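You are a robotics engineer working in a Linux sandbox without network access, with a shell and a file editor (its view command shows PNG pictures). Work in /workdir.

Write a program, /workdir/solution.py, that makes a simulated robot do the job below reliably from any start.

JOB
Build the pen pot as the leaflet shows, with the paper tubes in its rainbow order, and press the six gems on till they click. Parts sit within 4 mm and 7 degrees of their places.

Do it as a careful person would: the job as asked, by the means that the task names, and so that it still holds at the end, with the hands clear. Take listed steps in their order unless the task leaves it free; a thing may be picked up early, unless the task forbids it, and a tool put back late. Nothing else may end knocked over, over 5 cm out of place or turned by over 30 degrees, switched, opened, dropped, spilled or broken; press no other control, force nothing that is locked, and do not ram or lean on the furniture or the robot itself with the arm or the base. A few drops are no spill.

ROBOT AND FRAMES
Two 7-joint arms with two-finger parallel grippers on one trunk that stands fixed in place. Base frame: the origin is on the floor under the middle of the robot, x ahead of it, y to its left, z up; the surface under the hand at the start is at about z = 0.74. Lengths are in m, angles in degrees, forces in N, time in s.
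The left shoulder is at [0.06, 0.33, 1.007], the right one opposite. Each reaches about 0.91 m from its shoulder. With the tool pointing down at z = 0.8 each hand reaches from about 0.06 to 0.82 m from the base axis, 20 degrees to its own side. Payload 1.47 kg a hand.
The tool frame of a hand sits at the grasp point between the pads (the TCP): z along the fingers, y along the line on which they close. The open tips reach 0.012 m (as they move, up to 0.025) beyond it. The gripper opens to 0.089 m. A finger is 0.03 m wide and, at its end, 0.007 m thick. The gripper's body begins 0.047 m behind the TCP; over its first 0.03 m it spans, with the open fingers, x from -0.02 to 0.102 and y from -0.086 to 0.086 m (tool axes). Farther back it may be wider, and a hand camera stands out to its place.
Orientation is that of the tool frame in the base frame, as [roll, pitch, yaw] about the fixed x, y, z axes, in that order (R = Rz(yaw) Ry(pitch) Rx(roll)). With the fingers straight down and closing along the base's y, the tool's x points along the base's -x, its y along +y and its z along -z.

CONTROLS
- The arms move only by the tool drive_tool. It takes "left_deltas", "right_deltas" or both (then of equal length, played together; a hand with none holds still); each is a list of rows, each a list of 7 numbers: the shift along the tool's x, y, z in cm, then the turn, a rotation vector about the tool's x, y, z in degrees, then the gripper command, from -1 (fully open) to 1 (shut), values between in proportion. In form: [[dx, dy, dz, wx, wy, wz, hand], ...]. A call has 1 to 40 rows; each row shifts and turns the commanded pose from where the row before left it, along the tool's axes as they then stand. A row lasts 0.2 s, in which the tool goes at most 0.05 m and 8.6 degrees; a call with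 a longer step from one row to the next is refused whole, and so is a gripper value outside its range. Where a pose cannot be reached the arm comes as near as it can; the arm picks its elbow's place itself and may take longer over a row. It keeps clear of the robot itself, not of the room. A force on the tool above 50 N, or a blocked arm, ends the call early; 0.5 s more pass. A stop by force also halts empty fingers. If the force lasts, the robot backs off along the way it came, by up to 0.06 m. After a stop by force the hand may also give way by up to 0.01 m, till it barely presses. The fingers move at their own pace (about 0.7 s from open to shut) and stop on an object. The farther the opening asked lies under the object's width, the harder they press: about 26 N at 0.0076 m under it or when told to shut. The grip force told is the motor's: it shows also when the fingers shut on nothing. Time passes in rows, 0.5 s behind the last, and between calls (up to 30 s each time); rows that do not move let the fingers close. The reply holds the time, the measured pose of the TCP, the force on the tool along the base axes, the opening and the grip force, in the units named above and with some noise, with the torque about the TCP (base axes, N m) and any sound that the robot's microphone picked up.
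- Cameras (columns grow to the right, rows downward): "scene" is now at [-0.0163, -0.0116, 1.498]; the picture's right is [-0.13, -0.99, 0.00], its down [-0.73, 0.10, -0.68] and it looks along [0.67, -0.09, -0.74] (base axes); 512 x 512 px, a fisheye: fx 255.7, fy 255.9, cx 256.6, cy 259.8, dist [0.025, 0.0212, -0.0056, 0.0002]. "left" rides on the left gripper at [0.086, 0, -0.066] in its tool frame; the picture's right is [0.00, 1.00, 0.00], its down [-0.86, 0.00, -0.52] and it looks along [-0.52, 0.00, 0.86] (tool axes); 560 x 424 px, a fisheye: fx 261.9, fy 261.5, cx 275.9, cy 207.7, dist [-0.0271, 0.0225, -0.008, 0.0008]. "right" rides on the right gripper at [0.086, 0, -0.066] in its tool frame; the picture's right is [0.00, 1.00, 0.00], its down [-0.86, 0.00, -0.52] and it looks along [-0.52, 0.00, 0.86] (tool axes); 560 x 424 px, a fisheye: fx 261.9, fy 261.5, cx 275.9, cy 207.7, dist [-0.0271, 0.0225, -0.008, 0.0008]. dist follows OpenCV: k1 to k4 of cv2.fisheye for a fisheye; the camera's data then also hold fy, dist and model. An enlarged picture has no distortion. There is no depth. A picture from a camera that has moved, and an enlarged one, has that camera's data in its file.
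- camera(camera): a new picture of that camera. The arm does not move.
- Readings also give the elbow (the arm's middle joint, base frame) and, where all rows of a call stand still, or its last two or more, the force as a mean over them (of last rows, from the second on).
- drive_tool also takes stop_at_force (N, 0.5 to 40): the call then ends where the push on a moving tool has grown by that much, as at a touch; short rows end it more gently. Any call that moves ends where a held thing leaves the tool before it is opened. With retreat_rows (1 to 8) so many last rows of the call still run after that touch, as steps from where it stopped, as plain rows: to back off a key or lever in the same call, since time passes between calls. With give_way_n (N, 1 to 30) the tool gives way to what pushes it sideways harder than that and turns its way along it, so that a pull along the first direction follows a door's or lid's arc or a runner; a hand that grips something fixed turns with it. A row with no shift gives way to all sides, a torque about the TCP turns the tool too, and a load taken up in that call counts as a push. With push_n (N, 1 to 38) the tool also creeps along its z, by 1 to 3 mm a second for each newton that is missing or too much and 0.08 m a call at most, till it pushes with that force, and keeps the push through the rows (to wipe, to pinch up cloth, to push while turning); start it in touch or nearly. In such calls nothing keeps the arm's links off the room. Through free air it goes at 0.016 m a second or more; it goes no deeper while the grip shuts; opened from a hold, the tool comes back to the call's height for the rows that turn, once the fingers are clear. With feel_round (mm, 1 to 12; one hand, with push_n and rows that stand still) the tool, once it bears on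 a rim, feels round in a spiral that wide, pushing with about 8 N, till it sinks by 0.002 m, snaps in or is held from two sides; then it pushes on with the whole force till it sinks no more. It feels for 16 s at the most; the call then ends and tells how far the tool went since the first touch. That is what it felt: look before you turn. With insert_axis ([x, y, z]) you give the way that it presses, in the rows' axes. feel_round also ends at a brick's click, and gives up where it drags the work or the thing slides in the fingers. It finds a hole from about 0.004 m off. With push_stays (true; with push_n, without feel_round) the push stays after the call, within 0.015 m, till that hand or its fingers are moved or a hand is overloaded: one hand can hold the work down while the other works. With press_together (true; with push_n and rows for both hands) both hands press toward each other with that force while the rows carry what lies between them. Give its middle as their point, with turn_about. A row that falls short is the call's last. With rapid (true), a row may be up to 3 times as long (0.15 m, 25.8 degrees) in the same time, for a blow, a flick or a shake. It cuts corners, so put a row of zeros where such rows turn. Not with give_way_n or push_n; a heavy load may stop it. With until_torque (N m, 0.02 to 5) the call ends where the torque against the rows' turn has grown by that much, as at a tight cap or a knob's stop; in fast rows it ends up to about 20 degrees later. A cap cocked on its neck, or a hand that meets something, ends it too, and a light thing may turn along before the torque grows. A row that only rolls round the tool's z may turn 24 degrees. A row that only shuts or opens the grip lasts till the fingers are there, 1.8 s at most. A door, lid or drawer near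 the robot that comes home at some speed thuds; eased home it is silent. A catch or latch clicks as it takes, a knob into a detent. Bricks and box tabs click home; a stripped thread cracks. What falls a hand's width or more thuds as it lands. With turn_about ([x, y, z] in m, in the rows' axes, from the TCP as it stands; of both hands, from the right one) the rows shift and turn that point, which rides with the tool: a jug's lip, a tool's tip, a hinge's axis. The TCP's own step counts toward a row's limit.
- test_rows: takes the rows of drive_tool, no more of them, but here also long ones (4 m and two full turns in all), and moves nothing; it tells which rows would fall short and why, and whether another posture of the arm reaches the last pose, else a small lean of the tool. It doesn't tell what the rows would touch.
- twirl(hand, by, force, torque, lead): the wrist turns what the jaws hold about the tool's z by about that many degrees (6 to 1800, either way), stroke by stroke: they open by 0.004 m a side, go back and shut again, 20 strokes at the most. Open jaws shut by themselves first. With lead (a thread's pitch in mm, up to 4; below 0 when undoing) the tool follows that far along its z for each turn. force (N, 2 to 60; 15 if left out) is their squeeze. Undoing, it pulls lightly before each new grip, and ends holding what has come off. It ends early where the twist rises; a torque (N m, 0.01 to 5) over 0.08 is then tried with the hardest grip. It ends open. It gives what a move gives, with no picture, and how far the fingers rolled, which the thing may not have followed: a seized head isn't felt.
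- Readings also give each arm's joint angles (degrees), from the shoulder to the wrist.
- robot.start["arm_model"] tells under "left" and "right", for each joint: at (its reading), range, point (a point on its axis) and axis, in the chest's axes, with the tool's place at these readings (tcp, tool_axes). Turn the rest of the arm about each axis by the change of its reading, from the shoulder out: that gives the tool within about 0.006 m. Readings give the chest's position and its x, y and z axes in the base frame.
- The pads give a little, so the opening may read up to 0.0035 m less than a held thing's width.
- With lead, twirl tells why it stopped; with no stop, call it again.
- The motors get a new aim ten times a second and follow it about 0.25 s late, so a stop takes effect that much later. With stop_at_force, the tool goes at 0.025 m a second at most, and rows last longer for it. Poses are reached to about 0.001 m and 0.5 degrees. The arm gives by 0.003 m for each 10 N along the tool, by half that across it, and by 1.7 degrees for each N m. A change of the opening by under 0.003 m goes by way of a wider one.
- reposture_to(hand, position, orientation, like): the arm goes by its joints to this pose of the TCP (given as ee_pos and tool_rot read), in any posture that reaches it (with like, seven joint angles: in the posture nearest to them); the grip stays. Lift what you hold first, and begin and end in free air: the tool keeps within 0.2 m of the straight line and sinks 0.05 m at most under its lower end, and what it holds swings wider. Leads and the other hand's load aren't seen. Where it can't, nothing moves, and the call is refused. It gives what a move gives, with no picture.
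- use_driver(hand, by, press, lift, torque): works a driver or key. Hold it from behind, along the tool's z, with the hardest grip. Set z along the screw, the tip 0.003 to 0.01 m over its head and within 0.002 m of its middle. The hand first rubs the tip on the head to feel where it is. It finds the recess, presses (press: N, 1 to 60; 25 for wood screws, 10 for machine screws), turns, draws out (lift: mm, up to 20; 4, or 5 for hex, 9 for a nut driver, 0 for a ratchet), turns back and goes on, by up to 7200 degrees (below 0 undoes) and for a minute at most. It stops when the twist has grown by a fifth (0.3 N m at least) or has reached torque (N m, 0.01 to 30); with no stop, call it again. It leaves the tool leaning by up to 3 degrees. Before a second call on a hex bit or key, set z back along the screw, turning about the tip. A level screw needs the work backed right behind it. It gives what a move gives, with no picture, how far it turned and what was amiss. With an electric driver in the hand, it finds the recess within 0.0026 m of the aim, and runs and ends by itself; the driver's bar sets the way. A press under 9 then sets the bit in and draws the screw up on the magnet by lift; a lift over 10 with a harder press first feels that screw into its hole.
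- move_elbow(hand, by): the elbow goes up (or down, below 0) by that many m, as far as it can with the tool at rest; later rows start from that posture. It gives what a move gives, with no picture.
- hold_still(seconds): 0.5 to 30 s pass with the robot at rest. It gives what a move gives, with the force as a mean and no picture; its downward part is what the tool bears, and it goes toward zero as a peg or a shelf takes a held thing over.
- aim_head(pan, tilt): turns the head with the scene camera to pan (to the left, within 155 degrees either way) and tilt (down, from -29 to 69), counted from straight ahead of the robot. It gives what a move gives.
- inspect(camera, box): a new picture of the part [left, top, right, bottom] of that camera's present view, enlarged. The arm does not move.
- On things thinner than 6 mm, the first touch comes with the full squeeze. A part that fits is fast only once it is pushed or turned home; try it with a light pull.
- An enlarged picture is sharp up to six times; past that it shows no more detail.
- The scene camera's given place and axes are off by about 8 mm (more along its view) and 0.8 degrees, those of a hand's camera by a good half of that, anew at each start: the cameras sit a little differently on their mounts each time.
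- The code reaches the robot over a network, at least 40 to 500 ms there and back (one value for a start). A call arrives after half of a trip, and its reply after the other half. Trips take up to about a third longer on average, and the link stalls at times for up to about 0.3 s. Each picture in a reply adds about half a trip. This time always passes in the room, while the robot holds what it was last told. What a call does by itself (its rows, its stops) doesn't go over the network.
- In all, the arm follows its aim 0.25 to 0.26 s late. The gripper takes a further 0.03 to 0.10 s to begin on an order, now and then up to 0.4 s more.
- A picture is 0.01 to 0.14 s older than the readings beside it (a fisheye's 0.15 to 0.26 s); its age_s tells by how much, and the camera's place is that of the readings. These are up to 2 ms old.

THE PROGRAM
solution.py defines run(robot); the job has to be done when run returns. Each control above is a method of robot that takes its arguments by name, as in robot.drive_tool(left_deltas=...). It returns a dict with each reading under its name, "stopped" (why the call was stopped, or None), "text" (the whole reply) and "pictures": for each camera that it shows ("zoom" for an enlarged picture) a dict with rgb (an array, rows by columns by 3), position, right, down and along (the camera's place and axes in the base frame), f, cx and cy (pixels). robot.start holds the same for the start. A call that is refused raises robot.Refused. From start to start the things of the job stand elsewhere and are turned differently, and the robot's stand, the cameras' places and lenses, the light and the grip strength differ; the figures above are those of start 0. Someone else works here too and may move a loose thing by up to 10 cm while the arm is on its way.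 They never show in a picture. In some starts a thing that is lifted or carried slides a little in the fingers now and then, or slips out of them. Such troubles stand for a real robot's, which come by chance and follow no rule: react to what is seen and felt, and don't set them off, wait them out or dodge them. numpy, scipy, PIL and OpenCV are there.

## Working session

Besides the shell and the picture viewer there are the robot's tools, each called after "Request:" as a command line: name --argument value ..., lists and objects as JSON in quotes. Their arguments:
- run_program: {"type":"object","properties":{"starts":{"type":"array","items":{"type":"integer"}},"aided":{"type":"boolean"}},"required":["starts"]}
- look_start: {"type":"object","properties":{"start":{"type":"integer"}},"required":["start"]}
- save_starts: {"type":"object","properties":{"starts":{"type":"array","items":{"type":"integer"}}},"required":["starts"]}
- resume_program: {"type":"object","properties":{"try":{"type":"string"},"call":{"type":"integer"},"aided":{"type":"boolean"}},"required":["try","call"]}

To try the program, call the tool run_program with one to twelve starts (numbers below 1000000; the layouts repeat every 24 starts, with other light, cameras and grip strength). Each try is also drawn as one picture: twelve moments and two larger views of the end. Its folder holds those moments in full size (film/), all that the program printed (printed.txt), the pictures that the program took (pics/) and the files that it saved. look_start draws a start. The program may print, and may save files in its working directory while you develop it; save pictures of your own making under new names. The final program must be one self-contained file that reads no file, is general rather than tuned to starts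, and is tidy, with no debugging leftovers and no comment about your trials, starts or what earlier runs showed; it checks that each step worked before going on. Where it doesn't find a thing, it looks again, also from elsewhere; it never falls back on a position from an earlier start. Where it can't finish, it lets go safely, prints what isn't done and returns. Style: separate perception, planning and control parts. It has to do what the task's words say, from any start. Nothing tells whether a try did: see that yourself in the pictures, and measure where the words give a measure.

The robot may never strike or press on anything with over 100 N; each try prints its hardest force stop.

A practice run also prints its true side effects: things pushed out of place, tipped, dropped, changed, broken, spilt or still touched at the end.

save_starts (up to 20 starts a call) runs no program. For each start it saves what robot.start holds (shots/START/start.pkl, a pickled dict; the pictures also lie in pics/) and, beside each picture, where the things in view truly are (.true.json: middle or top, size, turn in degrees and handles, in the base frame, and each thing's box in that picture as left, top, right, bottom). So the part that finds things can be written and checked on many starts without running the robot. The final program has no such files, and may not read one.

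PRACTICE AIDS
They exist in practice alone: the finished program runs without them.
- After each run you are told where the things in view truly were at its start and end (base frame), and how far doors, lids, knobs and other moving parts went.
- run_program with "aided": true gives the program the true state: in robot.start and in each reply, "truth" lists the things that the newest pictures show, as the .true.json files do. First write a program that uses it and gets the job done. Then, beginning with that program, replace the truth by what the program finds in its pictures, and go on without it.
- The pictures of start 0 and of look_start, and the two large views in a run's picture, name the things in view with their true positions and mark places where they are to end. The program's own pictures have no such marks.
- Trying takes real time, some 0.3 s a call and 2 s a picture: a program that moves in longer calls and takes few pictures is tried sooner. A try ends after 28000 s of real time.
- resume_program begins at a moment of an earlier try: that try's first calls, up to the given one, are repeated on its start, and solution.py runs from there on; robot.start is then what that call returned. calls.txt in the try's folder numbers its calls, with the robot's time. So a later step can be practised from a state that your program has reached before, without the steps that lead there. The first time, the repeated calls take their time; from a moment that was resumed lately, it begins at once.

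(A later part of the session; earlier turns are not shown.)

```bash
cd /workdir && cp -r src src_033 2>/dev/null; ls; head -60 runs/033_start121/log.txt; ls runs/033_start121 runs/033_start121/pics | head -80
```

```text
a1.py
a2.py
a3.py
a4.py
a5.py
a6.py
a7.py
a8.py
b1.py
b2.py
build.sh
c1.py
cal1.py
cal_0.npy
cal_2.npy
cov.py
dev.py
devlib.py
drop.py
e1.py
e2.py
e3.py
e4.py
ed.py
fallen_runs.txt
fl.sh
gemviews.pkl
geo.py
hv.py
jt.py
kin.py
lg.sh
lib.py
lib_old.py
mk.sh
mont.py
o1.txt
o2.txt
pics
probe.py
probe_tw.py
probe_w.py
q.py
res.py
runs
shots
showlog.py
solution.py
src
src_020
src_022
src_023
src_025
src_028
src_029
src_031
src_032
src_033
start0
stress_c.py
sv.py
t1.py
t10.py
t11.py
t12.py
t13.py
t14.py
t2.py
t3.py
t4.py
t5.py
t6.py
t7.py
t8.py
t9.py
test_cal.py
test_close.py
test_held.py
test_plan.py
test_survey.py
tl.py
v
w1.py
w2.py
w3.py
w4.py
x1.py
x2.py
x3.py
x4.py
x5.py
x6.py
x7.py
y1.py
y2.py
y3.py
y4.py
y5.py
y6.py
y7.py
y8.py
y8b.py
y9.py
z1.py
z2.py
z3.py
z4.py
z5.py
z6.py
z7.py
z8.py
z8b.py
z9.py
[  10.3 #8]   v0 notice 19  
the left hand's camera does not show the base well; trying again
[  67.0 #42]   v1 notice 19  
the left hand's camera does not show the base well; trying again
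[ 122.3 #76]   v2 notice 1  
the left arm did not get through: it fell short; trying again
[ 165.3 #101]   v3 notice 1  
the left arm did not get through: it fell short; trying again
[ 210.1 #126]   v4 notice 1  
the left arm did not get through: it fell short; trying again
[ 253.5 #151]   v5 notice 1  
the left arm did not get through: it fell short; trying again
[ 298.2 #176]   v6 notice 1  
the left arm did not get through: it fell short; trying again
[ 342.3 #201]   v7 notice 1  
the left arm did not get through: it fell short; trying again
[ 387.1 #226]   v8 notice 1  
the left arm did not get through: it fell short; trying again
[ 430.3 #251]   v9 notice 1  
the left arm did not get through: it fell short; trying again
[ 475.7 #276]   v10 notice 1  
the left arm did not get through: it fell short; trying again
[ 521.5 #301]   v11 notice 1  
the left arm did not get through: it fell short; trying again
[ 568.1 #326]   v12 notice 1  
the left arm did not get through: it fell short; trying again
[ 613.1 #351]   v13 notice 1  
the left arm did not get through: it fell short; trying again
[ 659.6 #376]   v14 notice 1  
the left arm did not get through: it fell short; trying again
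[ 702.2 #401]   v15 notice 1  
the left arm did not get through: it fell short; trying again
[ 747.6 #426]   v16 notice 1  
the left arm did not get through: it fell short; trying again
[ 791.4 #451]   v17 notice 1  
the left arm did not get through: it fell short; trying again
[ 835.7 #476]   v18 notice 1  
the left arm did not get through: it fell short; trying again
[ 877.7 #501]   v19 notice 1  
the left arm did not get through: it fell short; trying again
[ 920.2 #526]   v20 notice 1  
the left arm did not get through: it fell short; trying again
[ 964.6 #551]   v21 notice 1  
the left arm did not get through: it fell short; trying again
[1008.0 #576]   v22 notice 1  
the left arm did not get through: it fell short; trying again
[1051.4 #601]   v23 notice 1  
the left arm did not get through: it fell short; trying again
Not done: red tube, orange tube, yellow tube, green tube, blue tube, purple tube, red tube, orange tube, yellow tube, green tube, blue tube, purple tube, liner, collar, gem, gem, gem, gem, gem, gem
[1076.5 #606] end
runs/033_start121:
calls.txt
film
film.png
joints.pkl
log.txt
pics
printed.txt
solution.py
states.pkl
views.pkl

runs/033_start121/pics:
000_left.json
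000_left.png
000_right.json
000_right.png
000_scene.json
000_scene.png
006_scene.json
006_scene.png
007_zoom.json
007_zoom.png
008_zoom.json
008_zoom.png
009_zoom.json
009_zoom.png
012_zoom.json
012_zoom.png
014_zoom.json
014_zoom.png
018_zoom.json
018_zoom.png
020_zoom.json
020_zoom.png
023_zoom.json
023_zoom.png
030_scene.json
030_scene.png
031_zoom.json
031_zoom.png
032_zoom.json
032_zoom.png
033_zoom.json
033_zoom.png
036_scene.json
036_scene.png
037_zoom.json
037_zoom.png
038_zoom.json
038_zoom.png
039_zoom.json
039_zoom.png
042_scene.json
042_scene.png
043_zoom.json
043_zoom.png
044_zoom.json
044_zoom.png
045_zoom.json
045_zoom.png
048_scene.json
048_scene.png
049_zoom.json
049_zoom.png
050_zoom.json
050_zoom.png
051_zoom.json
051_zoom.png
054_zoom.json
054_zoom.png
056_zoom.json
056_zoom.png
060_zoom.json
060_zoom.png
062_zoom.json
062_zoom.png
065_zoom.json
065_zoom.png
072_scene.json
```

```bash
cd /workdir && wc -l src/* && cat src/e_job.py
```

```text
   238 src/a_kit.py
   710 src/b_perception.py
   598 src/c_planning.py
   211 src/d_control.py
   439 src/e_job.py
  2196 total

# ======================================================================================================
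# The job
# ======================================================================================================

CALIBRATION_VIEWS = ((-70, 15, 0.0), (-45, 40, 0.0), (0, 25, 0.08), (70, 15, 0.06), (0, 5, 0.06))  # twist, lean, drop
NUDGES = np.vstack([np.zeros((2, 3)), ring(1.0, 0, 6)[[0, 3, 1, 4, 2, 5]]])
SEAT_PLAY = {  # how far a seated part may lie from its place: three shifts, three turns
    TUBE: [0.001, 0.001, 0.001, 1.5, 1.5, 0], LINER: [0.001, 0.001, 0.001, 1, 1, 0],
    COLLAR: [0.002, 0.002, 0.001, 1, 1, 3], GEM: [0.001, 0.001, 0.0005, 1, 1, 0],
}


class Builder:
    def __init__(self, robot):
        self.rig = Rig(robot)
        self.head = Head(self.rig)
        self.arms = {side: Arm(self.rig, side) for side in SHOULDERS}
        self.bench, self.head_error, self.false_bases = None, None, []
        self.step, self.taken = 0, None  # the step in hand, and its part as it lay
        self.twists = cycle((0, 25, -25))

    def planner(self, part):
        return Planner(self.bench, part, {side: arm.aim for side, arm in self.arms.items()})

    def use(self, side):
        """This arm, with the other out of its way."""
        for arm in self.arms.values():
            if arm.side != side:
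                arm.park(self.bench)
        return self.arms.get(side)

    # ------------------------------------------- Looking ----------------------------------------------

    def overview(self):
        """The head's picture of the table in standard colours, and where it shows the base."""
        self.use(None)
        best = 0.02, None, None
        for pan, tilt in ((0, 52), (20, 47), (-20, 47), (0, 58)):
            view = self.head.look(pan, tilt)
            for rating, base in find_bases(view, TABLE_HEIGHT + MAT_THICKNESS):
                rating /= 1 + 2 * sum(apart(base, other) < 0.04 for other in self.false_bases)
                best = max(best, (rating, view, base), key=lambda sighting: sighting[0])
            if best[0] > 0.25:
                break
        _, view, base = best
        if not view:
            raise Trouble("the base is nowhere to be seen")
        return view.tinted(white_balance(view, base)), base

    def set_up(self):
        """Find everything with the head; then measure the base, and with it the errors of all cameras."""
        view, base = self.overview()
        leaflet = find_leaflet(view, base) or Leaflet(Pose(base + 0.14 * AHEAD), 0.3)
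        self.bench = Bench(Pose(base), leaflet)
        self.bench.notice(view)
        shots = [shot for side in ("left", "right") for shot in self.bead_pictures(self.use(side))]
        mounts, self.bench.base, misfit = calibrate(shots, dict.fromkeys(self.arms, CAMERA_MOUNT), self.bench.base.p)
        if misfit > 0.0004:
            raise Trouble("the pictures of the base do not agree")
        for side, arm in self.arms.items():
            arm.mount = mounts[side]
            arm.gains = np.median([white_balance(v, self.bench.base.p) for s, v, _ in shots if s == side], axis=0)
        self.head_error = self.bench.base.p - base
        view.camera = view.camera.shifted(self.head_error)
        self.bench.leaflet.foot = leaflet.foot.shifted(self.head_error)
        self.bench.loose = []
        self.bench.notice(view)

    def bead_pictures(self, arm):
        bench, shots, middle = self.bench, [], self.bench.base.p
        for twist, lean, drop in CALIBRATION_VIEWS:
            view = self.look_over(arm, middle, 0.068 if shots else 0.085, twist, lean, drop)
            pixels, centre = find_beads(view, middle)
            if len(pixels) > BEAD_COUNT / 3:
                shots.append((arm.side, view, pixels))
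                middle = centre
        if len(shots) < 3:
            self.false_bases.append(bench.base.p)
            raise Trouble(f"the {arm.side} hand's camera does not show the base well")
        return shots

    def survey(self):
        self.use(None)
        view = self.head.look()
        view.camera = view.camera.shifted(self.head_error)
        self.bench.notice(view.tinted(white_balance(view, self.bench.base.p)))

    def look_over(self, arm, place, radius, *stance):
        """Bring the open hand to where its camera sees the place, and take a picture."""
        arm.travel(self.bench, viewpoint(self.bench, arm.side, arm.mount, place, *stance), WIDE_OPEN)
        return arm.look(place + ring(radius))

    def locate(self, kind, colour):
        """The loose parts of this kind. Where none is known, the head looks again, and then the hands."""
        bench = self.bench
        if not bench.known(kind, colour):
            self.survey()
        places = [bench.base((x, y, 0)) for y in (-0.38, -0.13, 0.13, 0.38) for x in (-0.15, 0.08)[::int(np.sign(y))]]
        for place in places + places:
            if bench.known(kind, colour):
                break
            arm = self.use(nearer_side(place))
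            bench.notice(self.look_over(arm, place, 0.16), arm.fingers)
            if place is places[-1]:
                bench.blanks = []
        if not bench.known(kind, colour):
            raise Trouble(f"no {Part(kind, colour, Pose())} is to be found")
        return bench.known(kind, colour)

    def glance(self, part, goals):
        """Look at the part's neighbourhood from above. Returns the part as it is seen from there."""
        bench, move = self.bench, part.stands and self.planner(part).move_to(goals)
        arm = self.use(move.side if move else nearer_side(part.middle))
        if move:
            arm.travel(bench, cruising(bench, move.pick, move.opening), move.opening)
            view = arm.look(part.pose.p + ring(0.14))
        else:
            view = self.look_over(arm, part.middle, 0.14)
        bench.notice(view, arm.fingers)
        near = [other for other in bench.known(part.kind, part.colour) if apart(other.middle, part.middle) < 0.12]
        return min(near or [part], key=lambda other: apart(other.middle, part.middle))

    def examine(self, part):
        """Measure a part that may lie in any way, from several sides. Returns None where it is not there."""
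        bench, arm, views = self.bench, self.use(nearer_side(part.middle)), []
        around = part.middle + ring(0.02 + part.kind.radius + 0.7 * part.kind.height, part.lowest - part.middle[2])
        for tool in vantage_points(bench, arm.side, arm.mount, part):
            arm.travel(bench, tool, WIDE_OPEN)
            view = arm.look(np.vstack([around, part.hull]))
            views.append(bench.singling_out(view.without([bench.leaflet.corners, *arm.fingers]), part))
        seen = views and measure_fallen(views, part)
        return seen if seen and bench.bears(seen) else None

    # ---------------------------------------- Taking and leaving --------------------------------------

    def choose(self):
        """The step to do next and the easiest part for it. One that crowds the pot goes first, a hemmed-in one last."""
        bench = self.bench
        for step in sorted(bench.steps_due, key=lambda step: not any(map(bench.crowds_pot, bench.known(*STEPS[step])))):
            goals = release_poses(bench, step)
            parts = [part for part in self.locate(*STEPS[step])
                     if all(apart(part.middle, other.middle) > 0.015 for other in bench.hemmed_in)]

            def effort(part):
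                move = part.stands and self.planner(part).move_to(goals)
                return not bench.crowds_pot(part), part.score < 0.3, move.cost if move else AWKWARD

            if parts:
                return step, min(parts, key=effort) if len(parts) > 1 else parts[0]
        bench.hemmed_in = []
        return self.choose()

    def approach(self, part, goals):
        """Come over the part until a close look agrees with the plan. Returns the part and the move."""
        bench, part, examined = self.bench, self.glance(part, goals), False
        for _ in range(6):
            move, seen = (examined or part.stands) and self.planner(part).next_move(goals), None
            if move:
                arm = self.use(move.side)
                arm.travel(bench, hovering(move.pick, move.opening, part), move.opening)
                view = bench.singling_out(arm.look(part.surroundings(0.013)), part)
                if examined and (view.hides(part, 0.5) or overlap(view, part, patch_seen(view, part)) > 0.4):
                    return part, move
                seen = sight(view, part, bench.ground)
                if not seen:  # someone may have moved it
                    before, part, examined = part, self.glance(part, goals), False
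                    if apart(before.middle, part.middle) > 0.02:
                        continue
            elif examined:
                bench.hemmed_in.append(part)
                raise Trouble(f"there is no room to take the {part}")
            examined, seen = not seen, seen or self.examine(part)
            bench.revise(part, seen)
            if not seen:
                bench.blanks.append(part)
                raise Trouble(f"the {part} is not where it was seen")
            before, after, part = squared_up(part), squared_up(seen), seen
            if alike(before, after) and not examined:
                return part, replace(move, pick=following(move.pick, before, after))
        raise Trouble(f"the {part} does not stay put")

    def fetch(self, part, goals):
        """Take the part. Returns the arm and the goals that it can be brought to."""
        part, move = self.approach(part, goals)
        arm = self.arms[move.side]
        self.bench.tried.append(move)
        if arm.reach(move.pick, 0.005, stop_at_force=6) and np.linalg.norm(arm.pose.p - move.pick.p) > 0.002:
            raise Trouble(f"the fingers met something on their way to the {part}")
        arm.grip(0)
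        self.bench.revise(part)
        if abs(arm.opening - HOLDS[part.kind].width) > 0.0035 or arm.pose.p[2] > move.pick.p[2] + 0.003:
            arm.grip(move.opening)
            raise Trouble(f"the fingers did not close on the {part} as they should")
        arm.load, self.taken = part.at(gripped(arm.pose, part)), squared_up(part)
        if part.kind is TUBE and part.stands and not self.bench.crowds_pot(part):
            self.bench.pegs.append(Part(STORE_PEG, "", part.pose))
        return arm, move.goals

    def check_load(self, arm):
        """Measure how the load sits in the fingers."""
        held = arm.held
        view = arm.look(held.surroundings(0.009))
        seen = measure_held(view, held, held.pose(pinched(held.kind, arm.load.pose)))
        if seen.score > 0.45:
            arm.load = seen.at(view.tool.inverse() @ seen.pose)

    def goal_for(self, arm, goals):
        """The handiest of the goals for the load as it is held, or None. Each grip is a little deeper or shallower."""
        judge = Judge(self.bench, arm.load.kind, None)
        ways = [judge.best_goal(arm.side, arm.aim, arm.load.pose.shifted(slack * UP), goals)
                for slack in (0, 0.002)]
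        return min(ways, key=lambda way: way[0])[1]

    def carry(self, arm, goals, aside=np.zeros(3)):
        """Bring the load over one of the goals, or this much beside it, and return that goal."""
        for _ in range(3):
            grip, goal = arm.load.pose, self.goal_for(arm, goals)
            if not goal:
                break
            arm.travel(self.bench, cruising(self.bench, goal.shifted(aside) @ grip.inverse(), arm.opening, arm.load))
            self.check_load(arm)
            if np.abs(arm.load.hull - arm.load.at(grip).hull).max() < 0.003:
                return goal
        raise Trouble(f"the {arm.load} sits badly in the fingers")

    def let_go(self, arm):
        """Open the fingers and lift them off. Returns the part as it was held."""
        part, arm.load = arm.held, None
        arm.grip(HOLDS[part.kind].loose)
        if part.kind is COLLAR:
            self.free_finger(arm, part)
        arm.rise(0.04)
        return part

    def free_finger(self, arm, collar):
        """A finger that is wedged in the collar drags it along as it opens; pushed deeper, it comes free."""
        for _ in range(2):
            seen = measure_at(arm.look(collar.surroundings(0.012)), collar, [0.005, 0.005, 0.001, 2, 2, 3], 0.008)
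            if seen.score < 0.45 or apart(seen.top, collar.top) < 0.005:
                return
            start, back = arm.aim, arm.aim.shifted((collar.top - seen.top) * (1, 1, 0))
            arm.follow([back, back.shifted(-0.008 * UP)], 0.002, stop_at_force=15)
            arm.follow([start], 0.004)

    def put_down(self, arm, goal):
        """Lower the load till it, or a fingertip, touches; let go, and note where it has come to rest."""
        arm.bring(goal.shifted(0.025 * UP))
        arm.bring(goal.shifted(-0.008 * UP), 0.002, stop_at_force=3)
        part = self.let_go(arm)
        if part.pose.tilt > 170 or part.pose.tilt < 45:
            part = part_about(part.kind, part.colour, part.middle, UP, 1.0)
            part = sight(arm.look(part.surroundings(0.025)), part, self.bench.floor) or part
        self.bench.revise(None, part)

    def set_down(self, arm, goals):
        self.put_down(arm, self.carry(arm, goals))

    def empty_hands(self):
        """Put what the hands hold on a free spot or, failing that, back where it was."""
        for arm in self.arms.values():
            for goals in resting_poses(self.bench, self.taken) if arm.load else ():
                with suppress(Trouble):
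                    if arm.load:
                        self.set_down(arm, goals)
            if arm.load:
                arm.travel(self.bench, cruising(self.bench, self.bench.tried[-1].pick, arm.opening, arm.load))
                self.put_down(arm, self.bench.tried[-1].pick @ arm.load.pose)

    # ------------------------------------------- Building ---------------------------------------------

    def lower(self, arm, goal, rise, force):
        """Lower the load from this far over the goal, trying a little to each side while it is held up."""
        for way in NUDGES:
            aim = goal.shifted(0.0015 * way)
            arm.line_up(aim.shifted(rise * UP), 0.004)
            arm.bring(aim.shifted(-0.001 * UP), 0.005, stop_at_force=force)
            if arm.held.pose.p[2] < goal.p[2] + 0.0025:
                return
            arm.rise(goal.p[2] + rise - arm.held.pose.p[2])
            self.check_load(arm)
        raise Trouble(f"the {arm.load} will not go down")

    def verify(self, arm, step):
        """Look whether the part of this step sits where it belongs, and if so count it; a gem must have clicked."""
        expected = self.bench.seated(step)
        if expected.kind is GEM and self.rig.snaps <= len(self.bench.built) - COLLAR_STEP - 1:
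            return False
        view = arm.look(expected.surroundings(0.008))
        seen = measure_at(view, expected, SEAT_PLAY[expected.kind], 0.003)
        good = (seen.score > 0.5 and np.linalg.norm(seen.top - expected.top) < 0.004
                and shows_colour(view, seen) and right_way_up(view, seen))
        if good:
            self.bench.built[step] = seen
        return good

    def leave_in_place(self, arm):
        part = self.let_go(arm)
        if not self.verify(arm, self.step):
            raise Trouble(f"the {part} is not in its place")
        if part.kind in (TUBE, LINER) and STEPS[self.bench.steps_left[0]][0] is not part.kind:
            self.check_ring(arm)

    def look_into_pot(self, arm, radius):
        """A picture from above; from another side each time, as sheen or a finger may spoil one."""
        return self.look_over(arm, self.bench.base(RING_HEIGHT * UP), radius, next(self.twists), 10)

    def check_ring(self, arm):
        """Look whether all that was built in is still there, before the next part makes it hard to get at."""
        view, built = self.look_into_pot(arm, 0.045), self.bench.built
        gone = [built.pop(step) for step, part in list(built.items())
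                if not shows_colour(view, part) and measure_at(view, part, SEAT_PLAY[part.kind], 0.003).score < 0.5]
        if gone:
            raise Trouble(f"the {gone[0]} is no longer in its place")

    def fit_tube(self, arm, goals):
        """Come in from outside the ring, so as not to land on a neighbour, and go down on the peg."""
        outward = 0.013 * toward(heading(goals[0].p - self.bench.base.p))
        rise = PEG_HEIGHT - BASE_HEIGHT - SLIDE + 0.005
        goal = self.carry(arm, goals, outward)
        arm.ease_to(goal.shifted(outward + rise * UP))
        self.lower(arm, goal, rise, 4)
        self.leave_in_place(arm)

    def fit_liner(self, arm, goals):
        self.lower(arm, self.carry(arm, goals), TUBE.height - SLIDE + 0.006, 6)
        self.leave_in_place(arm)

    def fit_collar(self, arm, goals):
        self.lower(arm, self.carry(arm, goals), RING_HEIGHT - COLLAR_SEAT + 0.005, 8)
        self.leave_in_place(arm)

    def check_collar(self, arm):
        """The collar has some play on the tubes, so it is measured anew for each gem."""
        collar = self.bench.built[COLLAR_STEP]
        view = arm.look(collar.surroundings(0.005))
        seen = fit_outline([view], collar, [0.002, 0.002, 0.0003, 0.3, 0.3, 1.5])
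        if seen.score < 0.35 and not shows_colour(view, collar):
            self.bench.built = {step: part for step, part in self.bench.built.items() if step < COLLAR_STEP}
            raise Trouble("the collar is no longer in its place")
        if seen.score > 0.35:
            collar.pose = seen.pose

    def centre_collar(self, arm):
        """Draw the collar to the middle of its play, by the gem that has just clicked on."""
        collar, gem = self.bench.built[COLLAR_STEP], arm.held.pose
        collar.pose = collar.pose.shifted((self.bench.base.p - collar.top) * (1, 1, 0))
        arm.line_up(gem.shifted((self.bench.seated(self.step).pose.p - gem.p) * (1, 1, 0)), 0.002)

    def fit_gem(self, arm, goals):
        """Press the gem on its stud. One that stays on top of the stud tells by that how deep it sits in the hand."""
        snaps = self.rig.snaps
        goal = self.carry(arm, goals, 0.034 * UP)
        for way in NUDGES:
            self.check_collar(arm)
            aim = Pose(self.bench.seated(self.step).pose.p + 0.0012 * way, goal.R)
            arm.ease_to(aim.shifted(0.009 * UP))
            arm.line_up(aim.shifted((STUD_HEIGHT + 0.0015) * UP), 0.003)
            touched = arm.bring(aim.shifted(-0.009 * UP), 0.001, stop_at_force=7)
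            if self.rig.snaps == snaps and touched and arm.held.pose.p[2] < aim.p[2] + STUD_HEIGHT / 2:
                arm.bring(aim.shifted(-0.014 * UP), 0.001, stop_at_force=13)
            if self.rig.snaps > snaps:
                self.centre_collar(arm)
                self.leave_in_place(arm)
                return
            contact = arm.pose
            arm.rise(0.03)
            self.check_load(arm)
            gem = arm.load.at(contact @ arm.load.pose)
            if touched and abs(gem.pose.p[2] - aim.p[2] - STUD_HEIGHT) > 0.001:
                gem = on_floor(contact @ arm.mount, gem, aim.p[2] + STUD_HEIGHT)
                arm.load = gem.at(contact.inverse() @ gem.pose)
        raise Trouble("the gem will not click on")

    def gem_in_the_way(self):
        """A gem that the pot, once it stands, would keep the hands from; or None."""
        later = self.bench.before_gems()
        goals = release_poses(later, COLLAR_STEP + 1)
        near = [gem for gem in later.loose if apart(gem.middle, later.base.p) < 0.13]
        return next((gem for gem in near if not Planner(later, gem, PARKING).move_to(goals, 6)), None)

    def go_on(self):
        """Bring one part to its place, or a stage nearer to it."""
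        gem = not self.bench.built and len(self.bench.tried) < 5 and self.gem_in_the_way()
        if gem:
            self.set_down(*self.fetch(gem, []))
            return
        self.step, part = self.choose()
        goals = release_poses(self.bench, self.step)
        arm, reachable = self.fetch(part, goals)
        fit = {TUBE: self.fit_tube, LINER: self.fit_liner, COLLAR: self.fit_collar, GEM: self.fit_gem}[part.kind]
        (fit if reachable is goals else self.set_down)(arm, reachable)

    def recover(self):
        """Empty the hands, see whether the part has come to its place or on the pot, and look at the table afresh."""
        self.empty_hands()
        self.use(None)
        steps = self.bench.steps_due
        expected = self.bench.seated(self.step if self.step in steps else steps[0])
        arm = self.use(nearer_side(expected.top))
        view = self.look_into_pot(arm, 0.1)
        for step in steps:
            self.verify(arm, step)
        self.bench.notice_on_pot(view.without(arm.fingers), expected)
        self.survey()

    @property
    def steps_left(self):
        return self.bench.steps_left if self.bench else range(len(STEPS))

    def build(self):
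        """Work through the steps; give up after many goes in a row that build nothing in."""
        goes, troubled = 0, False
        while self.steps_left and goes < 24:
            goes, before = goes + 1, len(self.steps_left)
            try:
                (self.set_up if self.head_error is None else self.recover if troubled else self.go_on)()
                troubled = False
            except Trouble as trouble:
                print(f"{trouble}; trying again")
                troubled = True
            if len(self.steps_left) < before:
                goes, self.bench.tried = 0, []

    def stand_back(self):
        with suppress(Trouble):
            self.empty_hands()
        with suppress(Trouble):
            self.use(None)


def run(robot):
    builder = Builder(robot)
    builder.build()
    builder.stand_back()
    if builder.steps_left:
        print("Not done: " + ", ".join(str(Part(*STEPS[step], Pose())) for step in builder.steps_left))
    else:
        print("The pen pot is built.")
```

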